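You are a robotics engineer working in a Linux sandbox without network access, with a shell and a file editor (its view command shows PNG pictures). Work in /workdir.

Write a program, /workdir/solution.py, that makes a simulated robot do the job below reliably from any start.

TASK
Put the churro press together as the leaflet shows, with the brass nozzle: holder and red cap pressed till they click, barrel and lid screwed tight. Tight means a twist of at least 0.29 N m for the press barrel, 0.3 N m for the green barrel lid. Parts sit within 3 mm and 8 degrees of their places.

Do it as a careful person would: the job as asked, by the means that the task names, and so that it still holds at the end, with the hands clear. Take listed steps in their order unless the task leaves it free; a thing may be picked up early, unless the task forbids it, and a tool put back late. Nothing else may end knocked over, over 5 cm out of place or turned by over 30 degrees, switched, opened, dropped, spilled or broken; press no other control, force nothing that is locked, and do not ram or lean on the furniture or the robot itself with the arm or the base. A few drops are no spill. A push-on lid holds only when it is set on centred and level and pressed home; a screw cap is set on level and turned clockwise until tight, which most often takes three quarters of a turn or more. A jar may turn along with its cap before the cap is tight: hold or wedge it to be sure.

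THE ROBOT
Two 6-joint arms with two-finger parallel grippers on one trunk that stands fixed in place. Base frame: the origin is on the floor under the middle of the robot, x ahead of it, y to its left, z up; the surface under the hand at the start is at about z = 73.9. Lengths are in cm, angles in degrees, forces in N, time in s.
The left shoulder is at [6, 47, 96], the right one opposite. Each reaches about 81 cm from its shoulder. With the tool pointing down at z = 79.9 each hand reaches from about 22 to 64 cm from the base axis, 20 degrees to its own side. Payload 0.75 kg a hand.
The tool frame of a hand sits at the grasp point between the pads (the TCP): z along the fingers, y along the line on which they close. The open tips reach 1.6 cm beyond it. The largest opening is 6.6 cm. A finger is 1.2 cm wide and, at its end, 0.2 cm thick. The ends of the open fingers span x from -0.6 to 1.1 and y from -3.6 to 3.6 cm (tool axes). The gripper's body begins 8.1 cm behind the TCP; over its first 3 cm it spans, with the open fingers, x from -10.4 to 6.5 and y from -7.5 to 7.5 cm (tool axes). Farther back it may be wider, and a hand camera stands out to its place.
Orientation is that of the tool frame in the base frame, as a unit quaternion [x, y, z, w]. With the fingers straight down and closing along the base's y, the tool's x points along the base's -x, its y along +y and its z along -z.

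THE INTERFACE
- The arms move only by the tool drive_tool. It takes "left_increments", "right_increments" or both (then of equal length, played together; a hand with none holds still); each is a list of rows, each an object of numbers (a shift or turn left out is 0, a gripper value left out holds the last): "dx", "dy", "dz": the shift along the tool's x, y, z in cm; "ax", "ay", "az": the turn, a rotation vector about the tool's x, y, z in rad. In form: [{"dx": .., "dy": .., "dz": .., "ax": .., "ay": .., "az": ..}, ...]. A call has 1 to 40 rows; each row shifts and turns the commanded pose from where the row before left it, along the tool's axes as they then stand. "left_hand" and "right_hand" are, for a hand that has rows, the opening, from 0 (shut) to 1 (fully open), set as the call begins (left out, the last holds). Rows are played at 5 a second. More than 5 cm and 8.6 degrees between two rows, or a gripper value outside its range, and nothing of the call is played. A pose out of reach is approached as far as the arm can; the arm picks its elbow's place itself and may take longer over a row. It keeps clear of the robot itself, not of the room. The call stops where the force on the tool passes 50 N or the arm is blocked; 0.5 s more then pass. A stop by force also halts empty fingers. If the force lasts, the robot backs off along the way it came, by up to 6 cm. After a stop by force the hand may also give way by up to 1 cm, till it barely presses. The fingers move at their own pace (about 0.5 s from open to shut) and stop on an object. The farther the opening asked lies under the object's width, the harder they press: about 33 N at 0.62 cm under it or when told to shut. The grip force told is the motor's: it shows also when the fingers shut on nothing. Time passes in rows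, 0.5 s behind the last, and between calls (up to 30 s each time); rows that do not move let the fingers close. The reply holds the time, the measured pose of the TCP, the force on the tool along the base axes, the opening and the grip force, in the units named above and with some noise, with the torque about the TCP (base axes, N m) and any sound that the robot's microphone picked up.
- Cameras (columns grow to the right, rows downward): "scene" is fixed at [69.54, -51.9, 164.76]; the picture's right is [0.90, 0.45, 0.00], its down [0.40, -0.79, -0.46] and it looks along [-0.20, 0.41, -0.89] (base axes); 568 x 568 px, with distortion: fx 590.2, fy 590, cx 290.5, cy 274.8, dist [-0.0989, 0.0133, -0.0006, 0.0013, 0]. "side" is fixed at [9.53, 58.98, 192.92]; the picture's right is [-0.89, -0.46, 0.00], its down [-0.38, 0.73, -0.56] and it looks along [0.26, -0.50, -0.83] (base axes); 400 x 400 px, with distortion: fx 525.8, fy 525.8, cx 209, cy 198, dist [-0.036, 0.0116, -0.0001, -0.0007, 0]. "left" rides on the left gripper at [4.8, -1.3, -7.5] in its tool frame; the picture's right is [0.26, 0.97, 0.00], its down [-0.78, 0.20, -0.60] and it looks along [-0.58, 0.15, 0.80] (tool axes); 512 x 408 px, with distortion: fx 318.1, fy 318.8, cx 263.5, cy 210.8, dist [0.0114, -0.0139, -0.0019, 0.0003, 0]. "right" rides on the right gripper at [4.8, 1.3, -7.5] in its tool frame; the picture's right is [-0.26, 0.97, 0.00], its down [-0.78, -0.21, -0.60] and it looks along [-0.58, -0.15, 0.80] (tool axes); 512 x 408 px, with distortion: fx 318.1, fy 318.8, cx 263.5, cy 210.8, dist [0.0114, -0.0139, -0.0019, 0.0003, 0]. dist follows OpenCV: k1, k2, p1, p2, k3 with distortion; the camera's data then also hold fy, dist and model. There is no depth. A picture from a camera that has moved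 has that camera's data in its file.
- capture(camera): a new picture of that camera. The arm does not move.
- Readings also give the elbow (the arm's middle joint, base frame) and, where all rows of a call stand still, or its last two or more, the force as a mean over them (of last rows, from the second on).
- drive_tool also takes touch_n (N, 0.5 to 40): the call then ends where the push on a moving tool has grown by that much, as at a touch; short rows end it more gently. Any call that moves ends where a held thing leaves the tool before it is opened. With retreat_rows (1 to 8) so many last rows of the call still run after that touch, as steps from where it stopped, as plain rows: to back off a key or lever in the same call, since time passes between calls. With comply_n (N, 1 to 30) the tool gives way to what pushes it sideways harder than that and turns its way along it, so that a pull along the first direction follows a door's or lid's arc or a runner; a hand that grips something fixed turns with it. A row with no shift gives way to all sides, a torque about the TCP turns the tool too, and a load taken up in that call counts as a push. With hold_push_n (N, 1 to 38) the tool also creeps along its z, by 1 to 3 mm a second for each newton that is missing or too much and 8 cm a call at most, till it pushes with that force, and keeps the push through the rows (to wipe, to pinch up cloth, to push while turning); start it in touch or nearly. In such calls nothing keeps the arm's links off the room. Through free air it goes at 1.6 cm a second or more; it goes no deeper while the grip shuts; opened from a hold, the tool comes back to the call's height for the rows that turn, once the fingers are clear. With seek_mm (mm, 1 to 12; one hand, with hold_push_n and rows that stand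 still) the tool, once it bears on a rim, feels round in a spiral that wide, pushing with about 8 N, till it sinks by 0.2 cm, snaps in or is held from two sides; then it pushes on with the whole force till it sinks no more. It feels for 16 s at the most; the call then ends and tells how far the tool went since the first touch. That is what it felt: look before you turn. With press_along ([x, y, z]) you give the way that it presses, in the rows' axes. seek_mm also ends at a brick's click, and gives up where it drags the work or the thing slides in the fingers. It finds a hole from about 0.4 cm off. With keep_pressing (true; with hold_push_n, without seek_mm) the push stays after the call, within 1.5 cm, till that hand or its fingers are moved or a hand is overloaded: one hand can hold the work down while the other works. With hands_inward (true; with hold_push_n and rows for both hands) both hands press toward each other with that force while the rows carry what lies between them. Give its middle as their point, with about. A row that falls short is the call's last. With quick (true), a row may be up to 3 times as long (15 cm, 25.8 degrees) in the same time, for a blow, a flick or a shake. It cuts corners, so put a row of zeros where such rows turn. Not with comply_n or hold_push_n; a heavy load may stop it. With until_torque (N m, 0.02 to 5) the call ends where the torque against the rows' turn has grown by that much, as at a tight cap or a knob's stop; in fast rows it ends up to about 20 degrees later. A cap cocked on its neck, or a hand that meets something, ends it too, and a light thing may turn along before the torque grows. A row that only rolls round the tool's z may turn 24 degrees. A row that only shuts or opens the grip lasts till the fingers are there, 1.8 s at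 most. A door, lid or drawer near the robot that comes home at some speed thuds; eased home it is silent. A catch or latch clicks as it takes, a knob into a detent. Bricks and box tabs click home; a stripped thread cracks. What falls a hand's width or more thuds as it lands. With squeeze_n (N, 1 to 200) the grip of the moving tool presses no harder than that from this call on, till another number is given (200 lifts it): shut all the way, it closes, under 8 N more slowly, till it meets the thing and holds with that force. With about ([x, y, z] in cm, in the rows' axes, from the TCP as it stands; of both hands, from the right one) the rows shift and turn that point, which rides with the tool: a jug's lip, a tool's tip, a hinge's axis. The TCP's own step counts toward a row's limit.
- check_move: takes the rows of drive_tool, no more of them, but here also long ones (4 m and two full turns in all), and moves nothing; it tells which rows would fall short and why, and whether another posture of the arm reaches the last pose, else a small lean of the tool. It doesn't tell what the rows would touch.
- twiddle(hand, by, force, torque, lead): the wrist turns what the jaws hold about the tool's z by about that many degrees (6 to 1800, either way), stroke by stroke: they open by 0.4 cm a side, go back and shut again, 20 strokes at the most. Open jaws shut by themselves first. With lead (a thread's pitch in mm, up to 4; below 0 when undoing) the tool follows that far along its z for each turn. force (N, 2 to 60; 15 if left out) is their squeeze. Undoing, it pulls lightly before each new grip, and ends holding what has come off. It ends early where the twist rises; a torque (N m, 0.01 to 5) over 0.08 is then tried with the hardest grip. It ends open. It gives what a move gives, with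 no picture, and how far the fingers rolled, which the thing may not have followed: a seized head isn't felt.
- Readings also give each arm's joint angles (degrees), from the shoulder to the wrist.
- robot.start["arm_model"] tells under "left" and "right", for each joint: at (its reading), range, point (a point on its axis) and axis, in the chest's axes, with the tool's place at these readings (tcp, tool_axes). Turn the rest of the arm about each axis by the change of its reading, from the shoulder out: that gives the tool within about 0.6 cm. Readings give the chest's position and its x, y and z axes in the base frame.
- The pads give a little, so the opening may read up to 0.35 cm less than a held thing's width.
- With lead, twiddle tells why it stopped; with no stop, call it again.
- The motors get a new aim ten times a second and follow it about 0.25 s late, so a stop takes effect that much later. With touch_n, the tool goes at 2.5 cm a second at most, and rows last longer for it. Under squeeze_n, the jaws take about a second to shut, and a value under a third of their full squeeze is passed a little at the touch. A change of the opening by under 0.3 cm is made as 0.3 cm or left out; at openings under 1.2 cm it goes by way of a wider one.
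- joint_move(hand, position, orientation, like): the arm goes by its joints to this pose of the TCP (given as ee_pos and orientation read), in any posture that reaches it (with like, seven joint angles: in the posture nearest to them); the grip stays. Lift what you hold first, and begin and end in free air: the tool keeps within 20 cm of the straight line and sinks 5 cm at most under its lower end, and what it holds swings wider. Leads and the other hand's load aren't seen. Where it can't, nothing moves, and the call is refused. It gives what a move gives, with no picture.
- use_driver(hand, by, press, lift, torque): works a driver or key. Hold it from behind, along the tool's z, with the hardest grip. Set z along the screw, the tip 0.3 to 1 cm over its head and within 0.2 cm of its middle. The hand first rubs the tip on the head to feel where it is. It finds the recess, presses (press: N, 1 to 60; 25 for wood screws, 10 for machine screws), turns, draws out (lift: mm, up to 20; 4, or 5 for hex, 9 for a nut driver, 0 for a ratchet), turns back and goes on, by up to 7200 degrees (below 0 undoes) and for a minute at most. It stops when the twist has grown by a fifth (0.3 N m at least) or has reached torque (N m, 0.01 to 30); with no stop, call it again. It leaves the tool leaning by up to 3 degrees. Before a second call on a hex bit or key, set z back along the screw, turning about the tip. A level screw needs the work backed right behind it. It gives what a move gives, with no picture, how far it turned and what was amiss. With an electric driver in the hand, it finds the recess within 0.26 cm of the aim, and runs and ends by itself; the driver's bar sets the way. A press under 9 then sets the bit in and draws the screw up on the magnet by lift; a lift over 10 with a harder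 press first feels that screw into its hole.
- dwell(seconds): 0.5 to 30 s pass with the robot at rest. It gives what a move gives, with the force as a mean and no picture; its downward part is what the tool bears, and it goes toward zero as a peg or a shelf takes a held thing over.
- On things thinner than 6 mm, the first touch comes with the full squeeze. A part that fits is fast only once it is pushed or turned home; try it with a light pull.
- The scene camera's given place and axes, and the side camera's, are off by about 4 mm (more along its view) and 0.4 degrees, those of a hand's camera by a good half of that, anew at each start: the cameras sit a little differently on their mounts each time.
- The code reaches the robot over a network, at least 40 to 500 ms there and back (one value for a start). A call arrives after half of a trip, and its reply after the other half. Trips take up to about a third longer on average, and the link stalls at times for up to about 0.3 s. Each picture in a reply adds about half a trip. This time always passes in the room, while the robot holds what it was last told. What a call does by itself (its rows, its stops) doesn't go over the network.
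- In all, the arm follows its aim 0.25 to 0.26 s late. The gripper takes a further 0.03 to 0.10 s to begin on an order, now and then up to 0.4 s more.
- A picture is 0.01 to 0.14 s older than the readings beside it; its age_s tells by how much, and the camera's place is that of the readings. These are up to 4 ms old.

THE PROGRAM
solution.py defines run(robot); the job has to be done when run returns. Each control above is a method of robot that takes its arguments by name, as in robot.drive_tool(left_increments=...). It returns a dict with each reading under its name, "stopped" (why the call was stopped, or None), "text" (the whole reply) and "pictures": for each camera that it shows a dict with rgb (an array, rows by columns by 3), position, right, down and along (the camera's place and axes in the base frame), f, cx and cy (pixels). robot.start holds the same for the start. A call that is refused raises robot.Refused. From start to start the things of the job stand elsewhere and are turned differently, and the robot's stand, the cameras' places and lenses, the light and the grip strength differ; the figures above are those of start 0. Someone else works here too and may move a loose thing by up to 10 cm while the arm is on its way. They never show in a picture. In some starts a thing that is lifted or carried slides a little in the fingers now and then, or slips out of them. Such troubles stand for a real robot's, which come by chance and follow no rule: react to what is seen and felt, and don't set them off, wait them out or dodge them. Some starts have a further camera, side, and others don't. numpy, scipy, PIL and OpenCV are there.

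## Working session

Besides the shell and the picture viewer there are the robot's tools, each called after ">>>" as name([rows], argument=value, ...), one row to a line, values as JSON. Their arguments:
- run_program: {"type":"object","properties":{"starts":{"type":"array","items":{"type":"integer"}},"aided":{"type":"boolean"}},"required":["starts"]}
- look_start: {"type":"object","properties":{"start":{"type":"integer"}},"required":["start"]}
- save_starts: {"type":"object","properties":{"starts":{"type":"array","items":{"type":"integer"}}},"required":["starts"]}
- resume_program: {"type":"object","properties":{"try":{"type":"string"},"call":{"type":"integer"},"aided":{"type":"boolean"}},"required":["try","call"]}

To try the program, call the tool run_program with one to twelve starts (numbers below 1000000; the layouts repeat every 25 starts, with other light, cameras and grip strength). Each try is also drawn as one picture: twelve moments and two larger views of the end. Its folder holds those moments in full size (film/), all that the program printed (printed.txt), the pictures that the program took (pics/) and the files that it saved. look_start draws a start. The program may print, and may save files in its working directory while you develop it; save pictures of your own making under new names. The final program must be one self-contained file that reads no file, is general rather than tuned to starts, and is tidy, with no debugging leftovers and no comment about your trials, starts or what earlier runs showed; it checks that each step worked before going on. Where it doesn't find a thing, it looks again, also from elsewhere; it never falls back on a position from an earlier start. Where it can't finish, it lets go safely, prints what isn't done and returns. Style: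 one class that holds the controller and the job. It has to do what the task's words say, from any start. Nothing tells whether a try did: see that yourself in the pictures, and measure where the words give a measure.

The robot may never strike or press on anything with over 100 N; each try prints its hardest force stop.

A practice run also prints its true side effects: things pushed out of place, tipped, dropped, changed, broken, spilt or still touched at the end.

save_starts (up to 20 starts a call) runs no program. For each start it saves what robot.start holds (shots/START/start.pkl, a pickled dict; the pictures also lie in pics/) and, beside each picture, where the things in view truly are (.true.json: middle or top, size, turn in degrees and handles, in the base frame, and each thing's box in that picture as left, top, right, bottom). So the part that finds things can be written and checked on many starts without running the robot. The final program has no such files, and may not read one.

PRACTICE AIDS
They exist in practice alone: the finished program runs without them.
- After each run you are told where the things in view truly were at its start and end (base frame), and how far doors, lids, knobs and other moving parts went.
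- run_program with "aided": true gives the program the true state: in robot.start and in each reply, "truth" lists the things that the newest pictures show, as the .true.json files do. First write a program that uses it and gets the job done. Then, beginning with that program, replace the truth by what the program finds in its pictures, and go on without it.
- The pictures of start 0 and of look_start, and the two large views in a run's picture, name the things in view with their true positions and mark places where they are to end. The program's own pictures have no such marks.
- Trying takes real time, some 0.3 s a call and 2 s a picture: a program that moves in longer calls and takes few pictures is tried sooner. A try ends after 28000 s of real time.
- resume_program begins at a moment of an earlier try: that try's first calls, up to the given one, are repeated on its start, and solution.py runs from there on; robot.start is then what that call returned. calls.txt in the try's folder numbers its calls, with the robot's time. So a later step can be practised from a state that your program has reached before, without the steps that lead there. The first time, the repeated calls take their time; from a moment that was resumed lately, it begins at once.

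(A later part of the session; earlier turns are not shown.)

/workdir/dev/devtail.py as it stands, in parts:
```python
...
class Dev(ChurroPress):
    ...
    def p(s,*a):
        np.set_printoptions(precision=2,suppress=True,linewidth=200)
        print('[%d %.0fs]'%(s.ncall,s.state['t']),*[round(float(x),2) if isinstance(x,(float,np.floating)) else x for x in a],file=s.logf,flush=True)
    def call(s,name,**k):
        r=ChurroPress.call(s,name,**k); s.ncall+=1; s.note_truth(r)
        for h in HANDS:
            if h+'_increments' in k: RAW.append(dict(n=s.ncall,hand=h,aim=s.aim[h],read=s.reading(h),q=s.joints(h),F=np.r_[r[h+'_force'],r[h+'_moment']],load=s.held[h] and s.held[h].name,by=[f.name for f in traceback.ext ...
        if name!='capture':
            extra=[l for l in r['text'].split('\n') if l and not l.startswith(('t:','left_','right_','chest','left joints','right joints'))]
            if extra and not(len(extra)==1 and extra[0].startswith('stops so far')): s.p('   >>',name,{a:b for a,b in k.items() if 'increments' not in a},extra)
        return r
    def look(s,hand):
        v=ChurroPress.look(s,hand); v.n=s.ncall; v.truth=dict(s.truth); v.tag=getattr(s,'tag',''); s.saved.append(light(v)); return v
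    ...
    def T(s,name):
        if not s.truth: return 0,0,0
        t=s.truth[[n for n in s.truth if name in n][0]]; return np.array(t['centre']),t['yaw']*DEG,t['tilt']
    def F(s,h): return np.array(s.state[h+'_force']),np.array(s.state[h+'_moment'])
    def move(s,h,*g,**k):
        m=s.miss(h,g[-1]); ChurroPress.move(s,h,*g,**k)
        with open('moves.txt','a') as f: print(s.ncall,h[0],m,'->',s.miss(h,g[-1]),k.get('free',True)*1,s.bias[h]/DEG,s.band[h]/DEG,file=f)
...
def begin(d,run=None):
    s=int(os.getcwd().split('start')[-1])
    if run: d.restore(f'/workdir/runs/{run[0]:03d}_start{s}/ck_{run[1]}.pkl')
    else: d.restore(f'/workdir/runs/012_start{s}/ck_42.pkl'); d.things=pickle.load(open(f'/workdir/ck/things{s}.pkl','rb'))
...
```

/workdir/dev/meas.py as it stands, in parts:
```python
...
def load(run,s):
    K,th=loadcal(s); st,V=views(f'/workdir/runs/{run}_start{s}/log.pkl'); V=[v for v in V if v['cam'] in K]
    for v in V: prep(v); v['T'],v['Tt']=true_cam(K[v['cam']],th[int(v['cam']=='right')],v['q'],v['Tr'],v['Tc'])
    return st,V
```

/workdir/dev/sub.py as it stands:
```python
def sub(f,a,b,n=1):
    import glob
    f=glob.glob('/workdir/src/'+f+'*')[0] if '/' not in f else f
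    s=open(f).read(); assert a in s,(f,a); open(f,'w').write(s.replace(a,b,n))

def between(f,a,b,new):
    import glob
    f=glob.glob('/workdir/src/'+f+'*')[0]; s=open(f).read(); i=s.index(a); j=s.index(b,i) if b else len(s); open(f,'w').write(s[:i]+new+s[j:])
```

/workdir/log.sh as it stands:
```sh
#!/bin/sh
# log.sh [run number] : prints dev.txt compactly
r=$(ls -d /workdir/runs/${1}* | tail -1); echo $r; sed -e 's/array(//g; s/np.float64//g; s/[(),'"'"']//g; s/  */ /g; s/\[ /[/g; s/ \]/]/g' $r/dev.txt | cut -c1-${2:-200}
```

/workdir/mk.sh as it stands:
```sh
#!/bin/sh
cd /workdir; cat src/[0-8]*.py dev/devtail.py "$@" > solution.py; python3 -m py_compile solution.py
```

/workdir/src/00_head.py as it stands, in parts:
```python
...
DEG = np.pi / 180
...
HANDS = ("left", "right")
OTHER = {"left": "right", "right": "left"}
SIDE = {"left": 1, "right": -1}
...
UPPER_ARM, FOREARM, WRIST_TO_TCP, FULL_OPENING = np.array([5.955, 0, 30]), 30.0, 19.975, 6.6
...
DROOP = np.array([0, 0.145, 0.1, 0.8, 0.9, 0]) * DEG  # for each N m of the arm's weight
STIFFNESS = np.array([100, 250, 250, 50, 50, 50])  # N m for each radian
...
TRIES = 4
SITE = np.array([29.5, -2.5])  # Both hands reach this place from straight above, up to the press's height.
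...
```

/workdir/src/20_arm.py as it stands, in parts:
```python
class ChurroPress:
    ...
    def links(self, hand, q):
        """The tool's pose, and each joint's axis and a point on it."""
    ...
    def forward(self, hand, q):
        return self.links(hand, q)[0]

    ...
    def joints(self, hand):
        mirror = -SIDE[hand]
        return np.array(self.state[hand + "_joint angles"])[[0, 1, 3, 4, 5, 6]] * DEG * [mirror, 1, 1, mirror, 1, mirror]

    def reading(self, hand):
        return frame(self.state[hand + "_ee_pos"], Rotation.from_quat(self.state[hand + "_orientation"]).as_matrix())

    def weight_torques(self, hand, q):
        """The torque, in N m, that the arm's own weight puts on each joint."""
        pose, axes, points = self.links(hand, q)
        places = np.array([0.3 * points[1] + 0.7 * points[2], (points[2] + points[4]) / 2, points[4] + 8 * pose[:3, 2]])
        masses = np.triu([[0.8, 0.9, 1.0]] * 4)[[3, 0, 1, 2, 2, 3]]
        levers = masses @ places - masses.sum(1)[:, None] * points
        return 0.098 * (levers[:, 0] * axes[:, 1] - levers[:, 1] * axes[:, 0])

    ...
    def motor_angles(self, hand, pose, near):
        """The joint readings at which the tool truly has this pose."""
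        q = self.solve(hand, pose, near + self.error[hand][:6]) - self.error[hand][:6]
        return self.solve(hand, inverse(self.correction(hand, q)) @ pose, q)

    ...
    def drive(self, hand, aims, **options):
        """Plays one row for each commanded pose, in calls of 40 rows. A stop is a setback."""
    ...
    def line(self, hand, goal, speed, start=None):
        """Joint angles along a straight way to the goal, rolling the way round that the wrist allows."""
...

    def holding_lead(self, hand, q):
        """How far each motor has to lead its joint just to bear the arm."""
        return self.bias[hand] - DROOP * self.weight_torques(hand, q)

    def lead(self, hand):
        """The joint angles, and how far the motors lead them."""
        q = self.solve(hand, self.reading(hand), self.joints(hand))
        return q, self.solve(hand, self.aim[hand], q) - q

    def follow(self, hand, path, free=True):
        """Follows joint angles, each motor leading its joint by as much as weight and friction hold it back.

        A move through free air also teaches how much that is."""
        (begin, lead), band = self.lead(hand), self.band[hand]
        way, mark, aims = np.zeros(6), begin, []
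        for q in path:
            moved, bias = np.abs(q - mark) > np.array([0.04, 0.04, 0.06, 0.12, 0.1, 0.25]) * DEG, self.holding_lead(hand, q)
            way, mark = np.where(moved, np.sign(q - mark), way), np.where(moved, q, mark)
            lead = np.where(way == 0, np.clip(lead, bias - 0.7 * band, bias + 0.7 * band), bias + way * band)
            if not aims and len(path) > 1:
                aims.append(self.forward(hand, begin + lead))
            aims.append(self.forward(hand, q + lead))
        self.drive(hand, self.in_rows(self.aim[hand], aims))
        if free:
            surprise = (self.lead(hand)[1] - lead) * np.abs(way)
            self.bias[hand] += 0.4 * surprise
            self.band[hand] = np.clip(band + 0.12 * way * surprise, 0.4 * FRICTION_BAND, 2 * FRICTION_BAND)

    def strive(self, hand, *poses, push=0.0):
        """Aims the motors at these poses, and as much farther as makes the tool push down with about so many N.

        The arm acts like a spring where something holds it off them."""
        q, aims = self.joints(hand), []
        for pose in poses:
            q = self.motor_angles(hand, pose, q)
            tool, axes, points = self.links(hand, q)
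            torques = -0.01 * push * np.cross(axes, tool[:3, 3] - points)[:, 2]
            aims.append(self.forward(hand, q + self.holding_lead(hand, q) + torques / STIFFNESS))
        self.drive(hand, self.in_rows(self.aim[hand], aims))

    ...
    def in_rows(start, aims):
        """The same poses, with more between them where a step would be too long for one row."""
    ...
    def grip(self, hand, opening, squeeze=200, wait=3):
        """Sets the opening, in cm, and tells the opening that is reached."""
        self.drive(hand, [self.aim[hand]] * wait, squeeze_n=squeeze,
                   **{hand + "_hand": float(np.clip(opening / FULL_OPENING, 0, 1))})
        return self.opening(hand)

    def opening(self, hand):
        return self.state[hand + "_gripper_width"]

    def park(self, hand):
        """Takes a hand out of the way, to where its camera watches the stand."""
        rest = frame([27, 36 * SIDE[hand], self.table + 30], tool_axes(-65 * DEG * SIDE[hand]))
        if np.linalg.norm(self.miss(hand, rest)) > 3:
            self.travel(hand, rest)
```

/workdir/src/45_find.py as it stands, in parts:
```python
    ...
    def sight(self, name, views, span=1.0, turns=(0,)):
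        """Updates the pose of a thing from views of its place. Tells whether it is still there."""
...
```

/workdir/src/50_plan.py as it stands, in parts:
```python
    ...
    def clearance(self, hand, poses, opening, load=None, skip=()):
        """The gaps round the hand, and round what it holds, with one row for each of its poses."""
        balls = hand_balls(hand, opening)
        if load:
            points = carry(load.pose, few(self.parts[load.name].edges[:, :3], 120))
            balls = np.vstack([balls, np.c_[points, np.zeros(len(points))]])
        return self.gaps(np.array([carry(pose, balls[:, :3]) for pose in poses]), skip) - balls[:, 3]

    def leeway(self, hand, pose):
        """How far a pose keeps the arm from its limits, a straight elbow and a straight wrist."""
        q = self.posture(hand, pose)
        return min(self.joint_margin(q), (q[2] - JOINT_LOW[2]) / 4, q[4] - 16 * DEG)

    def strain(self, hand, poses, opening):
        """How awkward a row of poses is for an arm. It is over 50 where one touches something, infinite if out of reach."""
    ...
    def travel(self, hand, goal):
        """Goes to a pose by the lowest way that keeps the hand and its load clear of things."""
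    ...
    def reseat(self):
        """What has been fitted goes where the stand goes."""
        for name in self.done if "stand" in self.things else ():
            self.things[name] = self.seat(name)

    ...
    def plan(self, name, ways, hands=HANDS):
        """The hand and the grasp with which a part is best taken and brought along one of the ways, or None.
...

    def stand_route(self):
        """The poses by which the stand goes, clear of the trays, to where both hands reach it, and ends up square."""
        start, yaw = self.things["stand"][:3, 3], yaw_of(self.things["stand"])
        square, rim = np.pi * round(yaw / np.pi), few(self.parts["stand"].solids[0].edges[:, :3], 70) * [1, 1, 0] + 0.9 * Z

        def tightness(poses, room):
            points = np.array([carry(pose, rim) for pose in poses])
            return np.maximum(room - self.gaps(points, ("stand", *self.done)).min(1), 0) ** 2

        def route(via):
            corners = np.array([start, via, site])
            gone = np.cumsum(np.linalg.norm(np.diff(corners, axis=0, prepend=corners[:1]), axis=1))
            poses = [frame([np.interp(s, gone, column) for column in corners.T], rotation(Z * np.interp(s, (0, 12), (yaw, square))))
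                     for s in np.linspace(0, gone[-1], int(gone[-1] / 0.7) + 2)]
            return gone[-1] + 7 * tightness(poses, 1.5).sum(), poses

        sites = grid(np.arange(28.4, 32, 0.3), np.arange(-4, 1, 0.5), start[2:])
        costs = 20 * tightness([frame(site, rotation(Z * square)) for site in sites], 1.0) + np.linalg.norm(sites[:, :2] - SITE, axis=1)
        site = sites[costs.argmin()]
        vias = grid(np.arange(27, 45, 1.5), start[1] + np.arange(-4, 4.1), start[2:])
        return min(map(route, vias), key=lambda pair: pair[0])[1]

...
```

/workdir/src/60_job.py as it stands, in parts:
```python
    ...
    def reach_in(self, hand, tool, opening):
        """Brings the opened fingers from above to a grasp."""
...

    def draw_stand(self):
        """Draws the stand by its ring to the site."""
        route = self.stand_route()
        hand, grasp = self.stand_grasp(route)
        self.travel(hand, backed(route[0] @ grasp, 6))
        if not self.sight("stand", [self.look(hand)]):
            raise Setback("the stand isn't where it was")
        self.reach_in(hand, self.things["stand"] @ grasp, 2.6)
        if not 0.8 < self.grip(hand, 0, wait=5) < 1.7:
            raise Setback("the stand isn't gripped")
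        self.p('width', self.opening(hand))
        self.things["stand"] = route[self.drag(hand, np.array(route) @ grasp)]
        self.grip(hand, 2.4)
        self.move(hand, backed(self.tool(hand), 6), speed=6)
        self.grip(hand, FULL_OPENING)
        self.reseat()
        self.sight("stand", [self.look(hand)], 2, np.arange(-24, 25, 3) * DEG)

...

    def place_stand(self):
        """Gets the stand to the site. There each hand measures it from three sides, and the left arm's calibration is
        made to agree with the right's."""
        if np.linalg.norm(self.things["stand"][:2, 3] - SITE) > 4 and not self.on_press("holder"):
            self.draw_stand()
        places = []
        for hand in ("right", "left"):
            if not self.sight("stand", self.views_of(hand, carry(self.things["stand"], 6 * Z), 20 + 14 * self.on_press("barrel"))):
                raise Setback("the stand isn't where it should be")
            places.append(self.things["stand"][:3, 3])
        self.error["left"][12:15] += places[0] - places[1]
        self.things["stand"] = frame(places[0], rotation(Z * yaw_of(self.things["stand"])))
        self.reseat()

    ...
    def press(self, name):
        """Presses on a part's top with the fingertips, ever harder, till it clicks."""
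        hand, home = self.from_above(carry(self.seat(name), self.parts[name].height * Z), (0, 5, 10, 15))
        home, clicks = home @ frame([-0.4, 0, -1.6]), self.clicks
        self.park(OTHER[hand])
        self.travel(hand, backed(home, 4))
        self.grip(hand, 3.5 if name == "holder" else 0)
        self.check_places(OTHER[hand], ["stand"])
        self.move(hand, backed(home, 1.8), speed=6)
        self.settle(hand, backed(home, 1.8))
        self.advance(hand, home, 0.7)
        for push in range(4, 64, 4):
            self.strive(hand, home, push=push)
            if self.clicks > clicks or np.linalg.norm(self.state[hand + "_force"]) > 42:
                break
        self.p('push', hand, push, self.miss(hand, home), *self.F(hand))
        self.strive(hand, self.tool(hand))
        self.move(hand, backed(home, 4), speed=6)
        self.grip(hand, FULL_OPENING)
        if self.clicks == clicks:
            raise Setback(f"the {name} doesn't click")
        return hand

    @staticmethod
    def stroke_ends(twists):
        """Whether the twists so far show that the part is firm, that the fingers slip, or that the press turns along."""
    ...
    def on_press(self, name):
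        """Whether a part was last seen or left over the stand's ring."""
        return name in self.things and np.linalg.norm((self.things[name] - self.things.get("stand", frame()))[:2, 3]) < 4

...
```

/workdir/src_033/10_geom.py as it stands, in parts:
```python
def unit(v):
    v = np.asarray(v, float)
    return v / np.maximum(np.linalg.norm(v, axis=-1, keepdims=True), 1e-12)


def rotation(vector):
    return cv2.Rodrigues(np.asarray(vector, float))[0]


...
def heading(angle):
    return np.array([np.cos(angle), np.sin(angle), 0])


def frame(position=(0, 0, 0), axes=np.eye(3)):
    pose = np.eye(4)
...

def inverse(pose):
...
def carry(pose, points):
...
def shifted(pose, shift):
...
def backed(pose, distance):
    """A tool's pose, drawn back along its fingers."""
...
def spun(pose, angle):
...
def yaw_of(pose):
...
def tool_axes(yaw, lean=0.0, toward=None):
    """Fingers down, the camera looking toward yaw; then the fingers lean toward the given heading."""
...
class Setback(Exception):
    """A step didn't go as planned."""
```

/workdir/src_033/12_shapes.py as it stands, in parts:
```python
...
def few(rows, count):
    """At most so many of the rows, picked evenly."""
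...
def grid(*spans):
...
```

```bash
cd /workdir && cp -r src src_035 && cat dev/sub.py && cat > /tmp/e.py <<'EOF'
exec(open('dev/sub.py').read())
between('20','    def holding_lead','    def lead(self','''    def holding_lead(self, hand, q, force):
        """How far each motor has to lead its joint to bear the arm and to make the tool exert a force."""
        tool, axes, points = self.links(hand, q)
        torques = 0.01 * np.cross(axes, tool[:3, 3] - points) @ force
        return self.bias[hand] - DROOP * self.weight_torques(hand, q) + torques / STIFFNESS

''')
sub('20','def follow(self, hand, path, free=True):','def follow(self, hand, path, free=True, force=(0, 0, 0)):')
sub('20','self.holding_lead(hand, q)\n            way','self.holding_lead(hand, q, force)\n            way')
between('20','    def strive','    @staticmethod\n    def in_rows','''    def strive(self, hand, pose, force=(0, 0, 0)):
        """Aims the motors at a pose, and as much farther as makes the tool exert about this force there."""
        q = self.motor_angles(hand, pose, self.joints(hand))
        self.drive(hand, self.in_rows(self.aim[hand], [self.forward(hand, q + self.holding_lead(hand, q, force))]))

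''')
sub('60','self.strive(hand, home, push=push)','self.strive(hand, home, -push * Z)')
between('60','    def draw_stand','    def place_stand','''    def draw_stand(self, tired):
        """Draws the stand by its ring toward the site, rather not with the tired hand. Tells which hand did it."""
        route = self.stand_route()
        hand, grasp = self.stand_grasp(route, tired)
        self.park(OTHER[hand])
        self.travel(hand, backed(route[0] @ grasp, 6))
        if not self.sight("stand", [self.look(hand)]):
            raise Setback("the stand isn't where it was")
        self.reach_in(hand, self.things["stand"] @ grasp, 2.6)
        if not 0.8 < self.grip(hand, 0, wait=5) < 1.7:
            raise Setback("the stand isn't gripped")
        self.p('width', hand, self.opening(hand), route[0][:2, 3], route[-1][:2, 3])
        self.drag(hand, np.array(route) @ grasp)
        stand = self.tool(hand) @ inverse(grasp)
        self.things["stand"] = frame([*carry(stand, 7.8 * Z)[:2], route[0][2, 3]], rotation(Z * yaw_of(stand)))
        self.grip(hand, 2.4)
        self.move(hand, backed(self.tool(hand), 6), speed=6)
        self.grip(hand, FULL_OPENING)
        self.reseat()
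        if not self.sight("stand", [self.look(hand)], 2.5, np.arange(-30, 31, 3) * DEG):
            raise Setback("the stand hasn't come along")
        self.reseat()
        return hand

    def drag(self, hand, marks):
        """Drags what the hand grips along a row of its poses, as far as it will go, and bears some of its weight.

        The arm can pull only so hard across its own bearing. Where that isn't enough, it tacks like a sailing boat."""
        effort, tack, force, passed = 5.0, -1, 0 * Z, []
        while len(passed) < 20 or passed[-1] > passed[-20] + 1:
            tool = self.tool(hand)
            passed.append(np.linalg.norm(marks[:, :2, 3] - tool[:2, 3], axis=1).argmin())
            mark = marks[min(passed[-1] + 4, len(marks) - 1)]
            miss, arm = (mark - tool)[:3, 3] * [1, 1, 0], (tool[:3, 3] - self.shoulder[hand]) * [1, 1, 0]
            if np.linalg.norm(miss) < 0.6:
                break
            across, most = unit(np.cross(Z, arm)), 5e4 / (arm @ arm + 800)
            pull = np.clip(effort * unit(miss) @ across, -most, most)
            tack = np.sign(miss @ arm if abs(pull) < most else (marks[passed[-1]] - tool)[:3, 3] @ unit(arm) + 0.5 * tack)
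            force = pull * across + tack * np.sqrt(effort ** 2 - pull ** 2) * unit(arm)
            turn = yaw_of(mark @ inverse(tool))
            goal = frame(mark[:3, 3] - miss + 0.5 * unit(force), rotation(Z * (np.clip(turn, -3 * DEG, 3 * DEG) - turn)) @ mark[:3, :3])
            try:
                self.follow(hand, self.line(hand, goal, 2), free=False, force=force + 0.35 * effort * Z)
            except Setback:
                return
            gone = (self.tool(hand) - tool)[:3, 3] @ unit(force)
            self.p('drag', passed[-1], self.tool(hand)[:3, 3], (self.tool(hand) - marks[passed[-1]])[1, 3], self.T('stand')[0][:2], self.T('stand')[1] / DEG, self.T('stand')[2], 'e', effort, tack, gone, np.linalg.norm((self.aim[hand] - self.reading(hand))[:3, 3]), self.F(hand)[0][2], np.linalg.norm(self.F(hand)[0]))
            effort = np.clip(effort + min(2 * (0.8 - gone), 0.4 * (46 - np.linalg.norm(self.state[hand + "_force"]))), 1, 20)
        for share in (0.5, 0):
            self.strive(hand, self.tool(hand), share * force)

''')
sub('60','''        if np.linalg.norm(self.things["stand"][:2, 3] - SITE) > 4 and not self.on_press("holder"):
            self.draw_stand()
        places = []
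''','''        hands, places = [None], []
        while np.linalg.norm(self.things["stand"][:2, 3] - self.stand_site()[:2]) > 2.5 and not self.on_press("holder"):
            if len(hands) > TRIES:
                raise Setback("the stand doesn't get to its site")
            hands.append(self.draw_stand(hands[-1]))
''')
between('50','    def stand_route',None,'''    def tightness(self, poses, room):
        """For each pose of the stand, the square of what it lacks of so much room."""
        rim = few(self.parts["stand"].solids[0].edges[:, :3], 70) * [1, 1, 0] + 0.9 * Z
        gaps = self.gaps(np.array([carry(pose, rim) for pose in poses]), ("stand", *self.done))
        return np.maximum(room - gaps.min(1), 0) ** 2

    def stand_site(self):
        """The stand's pose at the site: square to the robot, and clear of the trays."""
        stand = self.things["stand"]
        square = rotation(Z * np.pi * round(yaw_of(stand) / np.pi))
        sites = grid(np.arange(28.4, 32, 0.3), np.arange(-4, 1, 0.5), [stand[2, 3]])
        costs = 20 * self.tightness([frame(site, square) for site in sites], 1.0) + np.linalg.norm(sites[:, :2] - SITE, axis=1)
        return frame(sites[costs.argmin()], square)

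    def stand_route(self):
        """The poses by which the stand goes to the site."""
        stand, site = self.things["stand"], self.stand_site()

        def route(via, pitch):
            corners = np.array([stand[:3, 3], via, site[:3, 3]])
            gone = np.cumsum(np.linalg.norm(np.diff(corners, axis=0, prepend=corners[:1]), axis=1))
            poses = [frame([np.interp(s, gone, column) for column in corners.T],
                           rotation(Z * (yaw_of(stand) + min(s / 12, 1) * yaw_of(site @ inverse(stand)))))
                     for s in np.linspace(0, gone[-1], int(gone[-1] / pitch) + 2)]
            return gone[-1] + 10 * pitch * self.tightness(poses, 1.5).sum(), poses

        vias = grid(np.arange(27, 45, 1.5), stand[1, 3] + np.arange(-4, 4.1), [stand[2, 3]])
        return route(min(vias, key=lambda via: route(via, 1.0)[0]), 0.35)[1]

    def stand_grasp(self, route, tired):
        """The hand, and its pose in the stand's frame, that can best draw the stand by its ring's wall."""
        plans = []
        choices = grid((-75, -65, -55, -45, 45, 55, 65, 75), (-90, 90), range(-50, 51, 5)) * DEG
        for hand, (bearing, spin, lean) in itertools.product(HANDS, choices):
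            axes = tool_axes(bearing + spin, lean)
            grasp = frame(3.1 * heading(bearing) + 7.8 * Z - axes @ [0.3, 0, 0.6], axes)
            cost = sum(self.strain(hand, [backed(route[end] @ grasp, back) for back in (6, 1.2)], 2.6) for end in (0, -1))
            if cost < 50 and min(self.leeway(hand, pose @ grasp) for pose in route[::3]) > 3 * DEG:
                plans.append((cost + abs(lean) + 2 * abs(bearing) + 50 * (hand == tired), hand, grasp))
        if not plans:
            raise Setback("no hand reaches the stand")
        return min(plans, key=lambda plan: plan[0])[1:]
''')
sub('60','self.things["stand"][:2, 3] - self.stand_site()[:2]','(self.things["stand"] - self.stand_site())[:2, 3]')
EOF
python3 /tmp/e.py && cat >> dev/devtail.py <<'EOF'
def aims_at(d,run,call):
    s=int(os.getcwd().split('start')[-1]); R,_=pickle.load(open(f'/workdir/runs/{run:03d}_start{s}/raw.pkl','rb'))
    for h in HANDS: d.aim[h]=next(r['aim'] for r in R if r['hand']==h and r['n']>call)
EOF
cat > dev/x_drag.py <<'EOF'
def experiment(d):
    s=int(os.getcwd().split('start')[-1])
    begin(d,(35,{16:179,6:177}[s])); aims_at(d,35,42)
    d.look('left'); d.look('right'); d.call('capture',camera='scene')
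    c,yaw,_=d.T('stand'); yaw+=np.pi/2
    d.things['stand']=frame(c+{16:[.18,.34,-.06],6:[.71,-1.1,.15]}[s]-4.35*Z-heading(yaw),rotation(Z*yaw))
    d.place_stand()
EOF
./mk.sh dev/x_drag.py; grep -n "strive" src/*.py | cut -c1-140
```

```text
def sub(f,a,b,n=1):
    import glob
    f=glob.glob('/workdir/src/'+f+'*')[0] if '/' not in f else f
    s=open(f).read(); assert a in s,(f,a); open(f,'w').write(s.replace(a,b,n))

def between(f,a,b,new):
    import glob
    f=glob.glob('/workdir/src/'+f+'*')[0]; s=open(f).read(); i=s.index(a); j=s.index(b,i) if b else len(s); open(f,'w').write(s[:i]+new+s[j:])
src/20_arm.py:163:    def strive(self, hand, pose, force=(0, 0, 0)):
src/60_job.py:63:            self.strive(hand, self.tool(hand), share * force)
src/60_job.py:141:        self.strive(hand, tool)
src/60_job.py:218:            self.strive(hand, home, -push * Z)
src/60_job.py:222:        self.strive(hand, self.tool(hand))
src/60_job.py:262:            self.strive(hand, self.tool(hand))
```

>>> resume_program(try="035_start16", call=42, aided=true)

```text
start 16: the program ran to its end; ended at 438 s after 211 calls; force stops 1, the hardest at 50 N; side effects: none; picture: runs/036_start16/film.png
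truly, at the start (base frame, cm): green press stand middle [56.4, -1.5, 77.5], turned -85.0 degrees; drip pan middle [57.9, 30.3, 75.1], turned -90.0 degrees; brass star nozzle middle [60.0, 22.4, 76.1], turned -89.0 degrees; red seal ring middle [49.4, 25.2, 74.2], turned -90.0 degrees; plunger middle [64.0, -24.5, 80.6], turned -125.0 degrees; wooden palm disc middle [62.5, -32.1, 74.5], turned -104.0 degrees; nozzle holder middle [50.8, -17.1, 75.4], turned -91.0 degrees; press barrel middle [61.8, -17.2, 79.5], turned -91.0 degrees; green barrel lid middle [52.1, -26.7, 74.8], turned -125.0 degrees; red end cap middle [46.7, -33.8, 74.5], turned 109.0 degrees; plain steel nozzle middle [53.3, 17.0, 76.3], turned -90.0 degrees; nozzle tray middle [56.3, 23.5, 75.4], turned -90.0 degrees; plunger tray middle [56.2, -26.7, 73.7], turned -91.0 degrees
truly, at the end (base frame, cm): green press stand middle [43.4, -1.8, 77.5], turned -85.0 degrees; drip pan middle [57.9, 30.3, 75.1], turned -90.0 degrees; brass star nozzle middle [60.0, 22.4, 76.1], turned -89.0 degrees; red seal ring middle [49.4, 25.2, 74.2], turned -90.0 degrees; plunger middle [64.0, -24.5, 80.6], turned -125.0 degrees; wooden palm disc middle [62.5, -32.1, 74.5], turned -104.0 degrees; nozzle holder middle [50.8, -17.1, 75.4], turned -91.0 degrees; press barrel middle [61.8, -17.2, 79.5], turned -91.0 degrees; green barrel lid middle [52.1, -26.7, 74.8], turned -125.0 degrees; red end cap middle [46.7, -33.8, 74.5], turned 109.0 degrees; plain steel nozzle middle [53.3, 17.0, 76.3], turned -90.0 degrees; nozzle tray middle [56.3, 23.5, 75.4], turned -90.0 degrees; plunger tray middle [56.2, -26.7, 73.7], turned -91.0 degrees; churro press leaflet middle [80.1, -5.6, 86.4], turned -92.0 degrees
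Traceback (most recent call last):
  File "solution.py", line 1585, in run
    try: experiment(d)
         ~~~~~~~~~~^^^
  File "solution.py", line 1597, in experiment
    d.place_stand()
    ~~~~~~~~~~~~~^^
  File "solution.py", line 1197, in place_stand
    raise Setback("the stand doesn't get to its site")
<run_path>.Setback: the stand doesn't get to its site
```

```bash
cd /workdir && ./log.sh 036 130 | sed 's/^\[\([0-9]*\) [0-9]*s\]/\1/; s/ drag//' | head -75
```

```text
/workdir/runs/036_start16
184 sight stand 0.58 0.31 0.65 [0.02 -0.02 -0.02] off [0.2 0.31 -0.08] tilt 0 0
193 width right 1.45 [55.58 -1.25] [29.6 -2.5]
194 0 [57.42 -3.78 81.27] -0.17 [56.4 -1.5] -85.0 0 e 5.0 -1.0 0.07 4.12 -4.8 38.96
195 0 [57.38 -3.83 81.28] -0.22 [56.4 -1.5] -85.0 0 e 6.47 -1.0 0.05 4.47 -5.8 30.67
196 1 [57.18 -3.94 81.25] -0.31 [56.2 -1.6] -85.0 0 e 7.98 -1.0 0.19 4.82 -6.3 32.81
197 1 [57.07 -4.03 81.28] -0.39 [56.1 -1.7] -86.0 0 e 9.2 -1.0 0.09 5.39 -7.5 37.36
198 2 [56.8 -4.16 81.26] -0.51 [55.8 -1.9] -86.0 0 e 10.62 -1.0 0.25 5.81 -5.6 22.16
199 2 [56.69 -4.24 81.27] -0.59 [55.8 -1.9] -86.0 0 e 11.72 -1.0 0.08 6.45 -6.9 34.35
200 3 [56.5 -4.34 81.27] -0.67 [55.6 -2.] -87.0 0 e 13.16 -1.0 0.18 6.27 -7.3 36.09
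201 3 [56.13 -4.46 81.26] -0.78 [55.3 -2.2] -87.0 0 e 14.39 -1.0 0.36 6.11 -6.6 37.22
202 4 [56.3 -3.8 81.57] -0.11 [55.1 -1.8] -89.0 1 e 15.28 1.0 0.67 6.86 -3.6 40.0
203 4 [56.24 -3. 81.8] 0.69 [55. -1.2] -91.0 3 e 15.53 1.0 0.78 6.64 0.2 46.61
204 4 [55.84 -3.74 81.42] -0.04 [54.8 -1.6] -93.0 0 e 15.29 -1.0 0.7 3.74 -9.8 38.42
205 5 [55.39 -4.09 81.4] -0.37 [54.4 -2.] -94.0 0 e 15.49 -1.0 0.46 6.02 -11.0 39.76
206 6 [54.94 -4.45 81.42] -0.71 [54. -2.3] -96.0 0 e 16.17 -1.0 0.47 5.97 -11.8 37.89
207 8 [54.4 -4.77 81.45] -0.99 [53.5 -2.6] -97.0 0 e 16.82 -1.0 0.57 5.79 -11.2 37.41
208 9 [54.71 -4.44 81.63] -0.64 [53.6 -2.6] -97.0 1 e 17.28 1.0 0.39 7.41 0.7 31.94
209 8 [54.89 -3.41 82.26] 0.37 [53.7 -1.9] -98.0 5 e 18.1 1.0 1.04 6.64 -2.2 41.32
210 8 [54.6 -4.31 81.7] -0.53 [53.5 -2.3] -98.0 0 e 17.62 -1.0 0.54 4.62 -3.7 10.05
211 9 [54.07 -4.58 81.72] -0.78 [53.1 -2.6] -100.0 0 e 18.15 -1.0 0.57 5.58 -10.2 36.47
212 10 [54.39 -3.76 82.32] 0.06 [53.2 -2.2] -99.0 4 e 18.62 1.0 0.88 6.88 0.5 36.23
213 >> drive_tool {} [stops so far: 1 the hardest at 50 N stopped in row 4 right hand: the force on the tool passed its lim
217 sight stand 0.67 0.19 0.54 [-0.19 -0.59 0.05] off [0.09 0.26 -0.02] tilt 0 0
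220 sight stand 0.59 0.28 0.63 [0.01 0.09 -0.1] off [0.12 0.38 -0.11] tilt 0 0
230 width left 1.4 [52.4 -1.98] [29.6 -2.5]
231 0 [54.46 0.43 81.55] 0.19 [53.3 -2.4] -98.0 0 e 5.0 -1.0 0.12 3.17 -9.2 35.9
232 0 [54.38 0.5 81.57] 0.26 [53.2 -2.3] -98.0 0 e 6.36 -1.0 0.07 3.66 -8.8 36.82
233 1 [54.23 0.65 81.55] 0.4 [53.1 -2.2] -97.0 0 e 7.81 -1.0 0.13 4.14 -10.8 36.08
234 1 [54.13 0.72 81.57] 0.47 [53.1 -2.1] -97.0 0 e 9.16 -1.0 0.08 4.86 -10.0 38.94
235 1 [54.05 0.8 81.58] 0.55 [53. -2.1] -96.0 0 e 10.59 -1.0 0.06 5.74 -11.8 24.94
236 1 [53.73 0.98 81.58] 0.73 [52.7 -1.9] -96.0 0 e 12.08 -1.0 0.29 5.46 -10.9 34.27
237 2 [53.89 0.85 81.56] 0.59 [52.7 -1.9] -96.0 0 e 13.1 1.0 0.12 6.0 -1.6 36.43
238 2 [54. 0.71 81.58] 0.45 [52.7 -1.9] -96.0 0 e 14.45 1.0 0.15 6.2 -0.1 43.18
239 2 [53.79 0.34 81.68] 0.08 [52.6 -2.3] -93.0 1 e 15.58 1.0 0.34 6.08 -0.3 46.02
240 2 [53.76 -0.14 81.87] -0.4 [52.6 -2.7] -92.0 2 e 15.57 1.0 0.47 5.96 0.7 44.33
241 2 [53.29 0.56 81.58] 0.3 [52.2 -2.2] -91.0 0 e 16.23 -1.0 0.66 4.39 -8.8 37.68
242 4 [52.68 1. 81.59] 0.72 [51.7 -1.7] -89.0 0 e 16.51 -1.0 0.67 5.14 -9.4 38.95
243 5 [52.86 0.73 81.77] 0.44 [51.7 -1.8] -89.0 1 e 16.77 1.0 0.3 6.38 -0.5 45.27
244 5 [52.94 0.39 81.88] 0.1 [51.8 -2.1] -88.0 2 e 17.06 1.0 0.35 6.28 0.5 46.88
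245 5 [52.96 0.03 81.87] -0.26 [51.8 -2.4] -88.0 2 e 16.71 1.0 0.36 6.22 -0.8 45.97
246 4 [52.37 0.73 81.65] 0.45 [51.4 -2.] -88.0 0 e 16.72 -1.0 0.73 4.91 -11.1 38.97
247 6 [51.75 1.2 81.69] 0.9 [50.8 -1.6] -87.0 0 e 16.85 -1.0 0.68 5.02 -10.1 37.82
248 8 [51.91 1.03 81.65] 0.71 [50.8 -1.6] -87.0 0 e 17.08 1.0 0.19 6.49 1.5 20.37
249 8 [51.94 0.67 81.9] 0.36 [50.8 -1.8] -87.0 2 e 18.3 1.0 0.35 6.41 1.5 46.16
250 7 [51.95 0.12 82.04] -0.19 [50.8 -2.2] -86.0 3 e 18.24 1.0 0.54 6.19 -0.4 44.71
251 7 [52.13 -0.57 82.26] -0.88 [51. -2.8] -86.0 4 e 18.75 1.0 0.71 6.15 -0.8 43.39
252 7 [51.79 0.25 81.73] -0.05 [50.8 -2.5] -86.0 0 e 18.93 -1.0 0.73 2.59 -5.4 12.14
253 8 [51. 0.72 81.76] 0.41 [50.2 -2.1] -85.0 0 e 19.07 -1.0 0.88 4.78 -10.1 38.41
254 10 [50.37 1.24 81.81] 0.91 [49.6 -1.6] -84.0 0 e 18.91 -1.0 0.73 4.84 -8.1 35.28
255 12 [50.74 0.73 82.17] 0.38 [49.7 -1.7] -84.0 2 e 19.05 1.0 0.58 6.33 4.9 26.02
256 11 [50.88 -0.14 82.89] -0.48 [49.7 -2.3] -83.0 7 e 19.49 1.0 0.88 5.7 2.0 44.34
257 10 [50.61 1. 82.08] 0.67 [49.6 -1.7] -83.0 0 e 19.33 -1.0 0.67 4.36 -2.0 10.44
258 11 [50.73 0.45 82.39] 0.11 [49.6 -1.9] -83.0 3 e 19.58 1.0 0.57 6.22 8.0 27.7
259 11 [50.93 -0.28 82.93] -0.62 [49.7 -2.3] -83.0 7 e 20.0 1.0 0.75 5.9 4.7 47.14
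260 10 [50.6 0.89 82.08] 0.55 [49.6 -1.8] -83.0 0 e 19.55 -1.0 0.8 3.75 -3.4 9.53
261 11 [49.92 1.39 82.1] 1.05 [49. -1.3] -82.0 0 e 19.54 -1.0 0.78 4.64 -7.2 36.17
262 13 [50.14 0.76 82.49] 0.4 [49. -1.6] -82.0 4 e 19.58 1.0 0.66 6.1 8.7 24.18
263 12 [50.34 -0.16 83.27] -0.52 [49.2 -2.1] -82.0 9 e 19.86 1.0 0.95 5.52 4.9 44.79
264 12 [50.06 1.25 82.3] 0.9 [49.1 -1.4] -82.0 0 e 19.56 -1.0 0.76 4.67 2.8 12.6
265 13 [50.28 0.4 82.83] 0.04 [49.1 -1.8] -82.0 5 e 19.64 1.0 0.88 5.52 9.1 16.62
266 12 [50.49 -1.01 83.92] -1.37 [49.2 -2.6] -82.0 14 e 19.49 1.0 1.43 4.81 5.8 38.88
267 11 [50.19 1.13 82.38] 0.79 [49.1 -1.4] -82.0 0 e 18.23 -1.0 1.79 1.01 7.1 16.73
268 12 [50.28 0.49 82.84] 0.14 [49.1 -1.7] -82.0 4 e 16.26 1.0 0.65 5.15 12.3 19.29
269 12 [50.36 -0.26 83.46] -0.62 [49.2 -2.2] -82.0 9 e 16.56 1.0 0.76 5.05 8.2 45.17
270 12 [50.1 1.25 82.34] 0.9 [49.1 -1.4] -82.0 0 e 16.64 -1.0 0.85 3.79 1.7 11.84
271 13 [50.19 0.93 82.42] 0.57 [49.1 -1.5] -82.0 2 e 16.55 1.0 0.33 5.61 11.7 18.48
272 12 [50.23 0.69 82.66] 0.33 [49.1 -1.6] -82.0 3 e 17.49 1.0 0.25 5.9 7.2 44.73
273 12 [50.32 -0.03 83.17] -0.39 [49.2 -2.] -82.0 8 e 17.99 1.0 0.72 5.4 8.4 47.78
274 12 [50.1 1.24 82.28] 0.89 [49.1 -1.4] -82.0 0 e 17.28 -1.0 0.57 4.71 1.0 9.08
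280 sight stand 0.6 0.31 0.63 [0.14 -0.1 -0.14] off [0.17 0.27 -0.16] tilt 0 0
283 sight stand 0.59 0.28 0.6 [-0.02 0.03 0.07] off [0.17 0.28 -0.09] tilt 0 0
297 width right 1.27 [48.28 -1.18] [29.6 -2.5]
298 0 [50.76 -2.96 81.27] -0.02 [49.1 -1.3] -82.0 0 e 5.0 -1.0 0.05 2.0 -3.4 35.39
299 0 [50.64 -3.05 81.26] -0.11 [49. -1.4] -82.0 0 e 6.5 -1.0 0.13 2.5 -5.1 32.25
```

```bash
cd /workdir && cat > /tmp/e.py <<'EOF'
exec(open('dev/sub.py').read())
between('60','    def drag','    def place_stand','''    def drag(self, hand, marks):
        """Drags what the hand grips along a row of its poses, as far as it will go, and bears some of its weight."""
        effort, force, passed = 3.0, 0 * Z, []
        while len(passed) < 16 or passed[-1] > passed[-16] + 1:
            tool = self.tool(hand)
            passed.append(np.linalg.norm(marks[:, :2, 3] - tool[:2, 3], axis=1).argmin())
            mark = marks[min(passed[-1] + 8, len(marks) - 1)]
            miss, arm = (mark - tool)[:3, 3] * [1, 1, 0], (tool[:3, 3] - self.shoulder[hand]) * [1, 1, 0]
            if np.linalg.norm(miss) < 0.6:
                break
            force = effort * unit(miss)
            turn = yaw_of(mark @ inverse(tool))
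            goal = frame(mark[:3, 3] - miss + 0.3 * unit(force), rotation(Z * (np.clip(turn, -3 * DEG, 3 * DEG) - turn)) @ mark[:3, :3])
            try:
                self.follow(hand, self.line(hand, goal, 2)[-1:], free=False, force=force + 0.4 * effort * Z)
            except Setback:
                return
            gone = (self.tool(hand) - tool)[:3, 3] @ unit(force)
            self.p('drag', passed[-1], self.tool(hand)[:3, 3], (self.tool(hand) - marks[passed[-1]])[1, 3], self.T('stand')[1] / DEG, self.T('stand')[2], 'e', effort, gone, 'lag', np.linalg.norm((self.aim[hand] - self.reading(hand))[:3, 3]), self.F(hand)[0] @ np.c_[unit(arm), unit(np.cross(Z, arm)), Z])
            effort = np.clip(effort + min(2 * (0.8 - gone), 0.4 * (46 - np.linalg.norm(self.state[hand + "_force"]))), 1, 22)
        for share in (0.5, 0):
            self.strive(hand, self.tool(hand), share * force)

''')
EOF
python3 /tmp/e.py && sed -i 's/d.place_stand()/d.draw_stand(None)/' dev/x_drag.py && ./mk.sh dev/x_drag.py
```

```text
(no output)
```

>>> resume_program(try="035_start16", call=42, aided=true)

```text
start 16: the program ran to its end; ended at 142 s after 31 calls; force stops 0; side effects: none; picture: runs/037_start16/film.png
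truly, at the start (base frame, cm): green press stand middle [56.4, -1.5, 77.5], turned -85.0 degrees; drip pan middle [57.9, 30.3, 75.1], turned -90.0 degrees; brass star nozzle middle [60.0, 22.4, 76.1], turned -89.0 degrees; red seal ring middle [49.4, 25.2, 74.2], turned -90.0 degrees; plunger middle [64.0, -24.5, 80.6], turned -125.0 degrees; wooden palm disc middle [62.5, -32.1, 74.5], turned -104.0 degrees; nozzle holder middle [50.8, -17.1, 75.4], turned -91.0 degrees; press barrel middle [61.8, -17.2, 79.5], turned -91.0 degrees; green barrel lid middle [52.1, -26.7, 74.8], turned -125.0 degrees; red end cap middle [46.7, -33.8, 74.5], turned 109.0 degrees; plain steel nozzle middle [53.3, 17.0, 76.3], turned -90.0 degrees; nozzle tray middle [56.3, 23.5, 75.4], turned -90.0 degrees; plunger tray middle [56.2, -26.7, 73.7], turned -91.0 degrees
truly, at the end (base frame, cm): green press stand middle [55.5, -2.4, 77.5], turned -92.0 degrees; drip pan middle [57.9, 30.3, 75.1], turned -90.0 degrees; brass star nozzle middle [60.0, 22.4, 76.1], turned -89.0 degrees; red seal ring middle [49.4, 25.2, 74.2], turned -90.0 degrees; plunger middle [64.0, -24.5, 80.6], turned -125.0 degrees; wooden palm disc middle [62.5, -32.1, 74.5], turned -104.0 degrees; nozzle holder middle [50.8, -17.1, 75.4], turned -91.0 degrees; press barrel middle [61.8, -17.2, 79.5], turned -91.0 degrees; green barrel lid middle [52.1, -26.7, 74.8], turned -125.0 degrees; red end cap middle [46.7, -33.8, 74.5], turned 109.0 degrees; plunger tray middle [56.2, -26.7, 73.7], turned -91.0 degrees; churro press leaflet middle [80.1, -5.6, 86.4], turned -92.0 degrees; plain steel nozzle middle [53.3, 17.0, 76.3], turned -90.0 degrees; nozzle tray middle [56.3, 23.5, 75.4], turned -90.0 degrees
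```

```bash
cd /workdir && ./log.sh 037 130 | sed 's/^\[\([0-9]*\) [0-9]*s\]/\1/; s/ drag//' | head -60
```

```text
/workdir/runs/037_start16
184 sight stand 0.57 0.31 0.63 [0.03 -0. -0.02] off [0.22 0.35 -0.08] tilt 0 0
191 width right 1.4 [55.58 -1.25] [29.6 -2.5]
192 0 [57.63 -3.63 81.49] -0.02 -85.0 0 e 3.0 0.05 lag 3.33 [28.5 -2.92 -5.5]
193 0 [57.6 -3.65 81.49] -0.04 -85.0 0 e 4.5 0.04 lag 3.5 [29.75 -4.22 -8.]
194 0 [57.5 -3.72 81.51] -0.11 -85.0 0 e 6.02 0.1 lag 3.79 [30.48 -4.45 -6.9]
195 0 [57.5 -3.72 81.51] -0.11 -85.0 0 e 7.42 -0.0 lag 4.18 [31.47 -3.59 -7.8]
196 0 [57.49 -3.73 81.51] -0.12 -85.0 0 e 9.02 0.01 lag 4.56 [34.18 -5.34 -9.2]
197 0 [57.46 -3.78 81.52] -0.17 -85.0 0 e 10.6 0.03 lag 4.96 [33.24 -6.77 -7.5]
198 0 [57.34 -3.87 81.51] -0.26 -86.0 0 e 12.15 0.12 lag 5.39 [21.11 -6.89 -10.7]
199 1 [57.29 -3.95 81.53] -0.32 -86.0 0 e 13.5 0.05 lag 5.91 [35.94 -6.81 -9.7]
200 1 [57.14 -4.05 81.55] -0.42 -87.0 0 e 14.99 0.14 lag 6.42 [23.91 -10.41 -11.8]
201 1 [57.07 -4.14 81.55] -0.51 -87.0 0 e 16.32 0.07 lag 7.06 [34.34 -7.94 -11.1]
202 2 [56.97 -4.24 81.52] -0.59 -88.0 0 e 17.78 0.09 lag 7.59 [35.26 -10.41 -9.4]
203 2 [56.85 -4.32 81.57] -0.67 -89.0 0 e 19.2 0.11 lag 8.24 [33.2 -11.15 -10.5]
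204 2 [56.64 -4.45 81.56] -0.79 -90.0 0 e 20.59 0.19 lag 8.9 [32.12 -13.38 -9.1]
205 3 [56.42 -4.62 81.56] -0.94 -91.0 0 e 21.82 0.18 lag 9.47 [31.19 -15.11 -11.]
206 >> drive_tool {} [stops so far: 1 stopped in row 1 right hand: the arm was blocked; the commanded pose is now the measu
210 sight stand 0.6 0.27 0.61 [0.33 0.24 -0.02] off [0.17 0.29 -0.08] tilt 0 0
```

```bash
cd /workdir && cat > /tmp/e.py <<'EOF'
exec(open('dev/sub.py').read())
between('60','    def drag','    def place_stand','''    def drag(self, hand, route, grasp):
        """Drags the gripped stand along the route, bearing some of its weight, and tells where it ends.

        An arm can pull only so hard across its own bearing. Where that isn't enough, it pulls toward its shoulder,
        for as long as there is room and the site comes nearer. The other arm then has to go on."""
        effort, force, ease = 4.0, 0 * Z, 1.0
        for _ in range(len(route) + 20):
            tool = self.tool(hand)
            nearest = np.linalg.norm((route @ grasp - tool)[:, :2, 3], axis=1).argmin()
            stand = shifted(route[nearest], (tool - route[nearest] @ grasp)[:3, 3] * [1, 1, 0])
            miss, rest = ((route[min(nearest + ahead, len(route) - 1)] - stand)[:3, 3] for ahead in (6, len(route)))
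            arm = (tool[:3, 3] - self.shoulder[hand]) * [1, 1, 0]
            across, most = unit(np.cross(Z, arm)), ease * 5.5e4 / (arm @ arm + 800)
            if np.linalg.norm(rest) < 0.6 or effort > 32:
                break
            force = effort * unit(miss)
            if abs(force @ across) > most:
                force = np.copysign(most, force @ across) * across - np.sqrt(effort ** 2 - most ** 2) * unit(arm)
                poses = [backed(shifted(tool, -unit(arm)), back) for back in (0, 6)]
                if (rest @ [-1, SIDE[hand], 0] < 0.5 or self.tightness([shifted(stand, -unit(arm))], 0.4)[0] > 0
                        or self.clearance(hand, poses, FULL_OPENING, skip=("stand", "pan")).min() < 0.5):
                    break
            twist = 0.004 * np.cross(force, tool[:3, 3] - carry(stand, X))[2]
            goal = shifted(spun(stand @ frame(grasp[:3, 3]), twist), 0.4 * unit(force)) @ frame(0 * Z, grasp[:3, :3])
            try:
                self.follow(hand, self.line(hand, goal, 2)[-1:], free=False, force=force + min(0.35 * effort, 6) * Z)
            except Setback:
                return stand
            gone = (self.tool(hand) - tool)[:3, 3] @ unit(force)
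            self.p('drag', nearest, self.tool(hand)[:3, 3], (stand - route[nearest])[1, 3], self.T('stand')[1] / DEG, self.T('stand')[2], 'e', effort, gone, 'lag', np.linalg.norm((self.aim[hand] - self.reading(hand))[:3, 3]), (self.F(hand)[0] @ np.c_[unit(arm), across, Z]).round(), twist / DEG, self.opening(hand))
            ease *= 0.8 if self.miss(hand, goal)[2] < -0.6 else 1
            effort = max(effort + min(2.2 * (0.8 - gone), 0.4 * (46 - np.linalg.norm(self.state[hand + "_force"]))), 1)
        for share in (0.5, 0):
            self.strive(hand, stand @ grasp, share * force)
        return stand

''')
sub('60','''        self.drag(hand, np.array(route) @ grasp)
        stand = self.tool(hand) @ inverse(grasp)
        self.things["stand"] = frame([*carry(stand, 7.8 * Z)[:2], route[0][2, 3]], rotation(Z * yaw_of(stand)))
''','''        self.things["stand"] = self.drag(hand, np.array(route), grasp)
''')
sub('60','> 2.5 and not self.on_press','> 3 and not self.on_press')
sub('60','if len(hands) > TRIES:','if len(hands) > 12:')
EOF
python3 /tmp/e.py && sed -i 's/d.draw_stand(None)/d.place_stand()/' dev/x_drag.py && ./mk.sh dev/x_drag.py; grep -n -A4 "^def spun\|^def backed" src/10_geom.py
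```

```text
52:def backed(pose, distance):
53-    """A tool's pose, drawn back along its fingers."""
54-    return shifted(pose, -distance * pose[:3, 2])
55-
56-
57:def spun(pose, angle):
58-    return pose @ frame(axes=rotation(Z * angle))
59-
60-
61-def yaw_of(pose):
```

>>> resume_program(try="035_start16", call=42, aided=true)

```text
start 16: the program ran to its end; ended at 388 s after 199 calls; force stops 0; side effects: none; picture: runs/038_start16/film.png
truly, at the start (base frame, cm): green press stand middle [56.4, -1.5, 77.5], turned -85.0 degrees; drip pan middle [57.9, 30.3, 75.1], turned -90.0 degrees; brass star nozzle middle [60.0, 22.4, 76.1], turned -89.0 degrees; red seal ring middle [49.4, 25.2, 74.2], turned -90.0 degrees; plunger middle [64.0, -24.5, 80.6], turned -125.0 degrees; wooden palm disc middle [62.5, -32.1, 74.5], turned -104.0 degrees; nozzle holder middle [50.8, -17.1, 75.4], turned -91.0 degrees; press barrel middle [61.8, -17.2, 79.5], turned -91.0 degrees; green barrel lid middle [52.1, -26.7, 74.8], turned -125.0 degrees; red end cap middle [46.7, -33.8, 74.5], turned 109.0 degrees; plain steel nozzle middle [53.3, 17.0, 76.3], turned -90.0 degrees; nozzle tray middle [56.3, 23.5, 75.4], turned -90.0 degrees; plunger tray middle [56.2, -26.7, 73.7], turned -91.0 degrees
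truly, at the end (base frame, cm): green press stand middle [31.0, -2.9, 77.5], turned -94.0 degrees; drip pan middle [57.9, 30.3, 75.1], turned -90.0 degrees; brass star nozzle middle [60.0, 22.4, 76.1], turned -89.0 degrees; red seal ring middle [49.4, 25.2, 74.2], turned -90.0 degrees; plunger middle [64.0, -24.5, 80.6], turned -125.0 degrees; wooden palm disc middle [62.5, -32.1, 74.5], turned -104.0 degrees; nozzle holder middle [50.8, -17.1, 75.4], turned -91.0 degrees; press barrel middle [61.8, -17.2, 79.5], turned -91.0 degrees; green barrel lid middle [52.1, -26.7, 74.8], turned -125.0 degrees; red end cap middle [46.7, -33.8, 74.5], turned 109.0 degrees; plain steel nozzle middle [53.3, 17.0, 76.3], turned -90.0 degrees; plunger tray middle [56.2, -26.7, 73.7], turned -91.0 degrees; nozzle tray middle [56.3, 23.5, 75.4], turned -90.0 degrees
```

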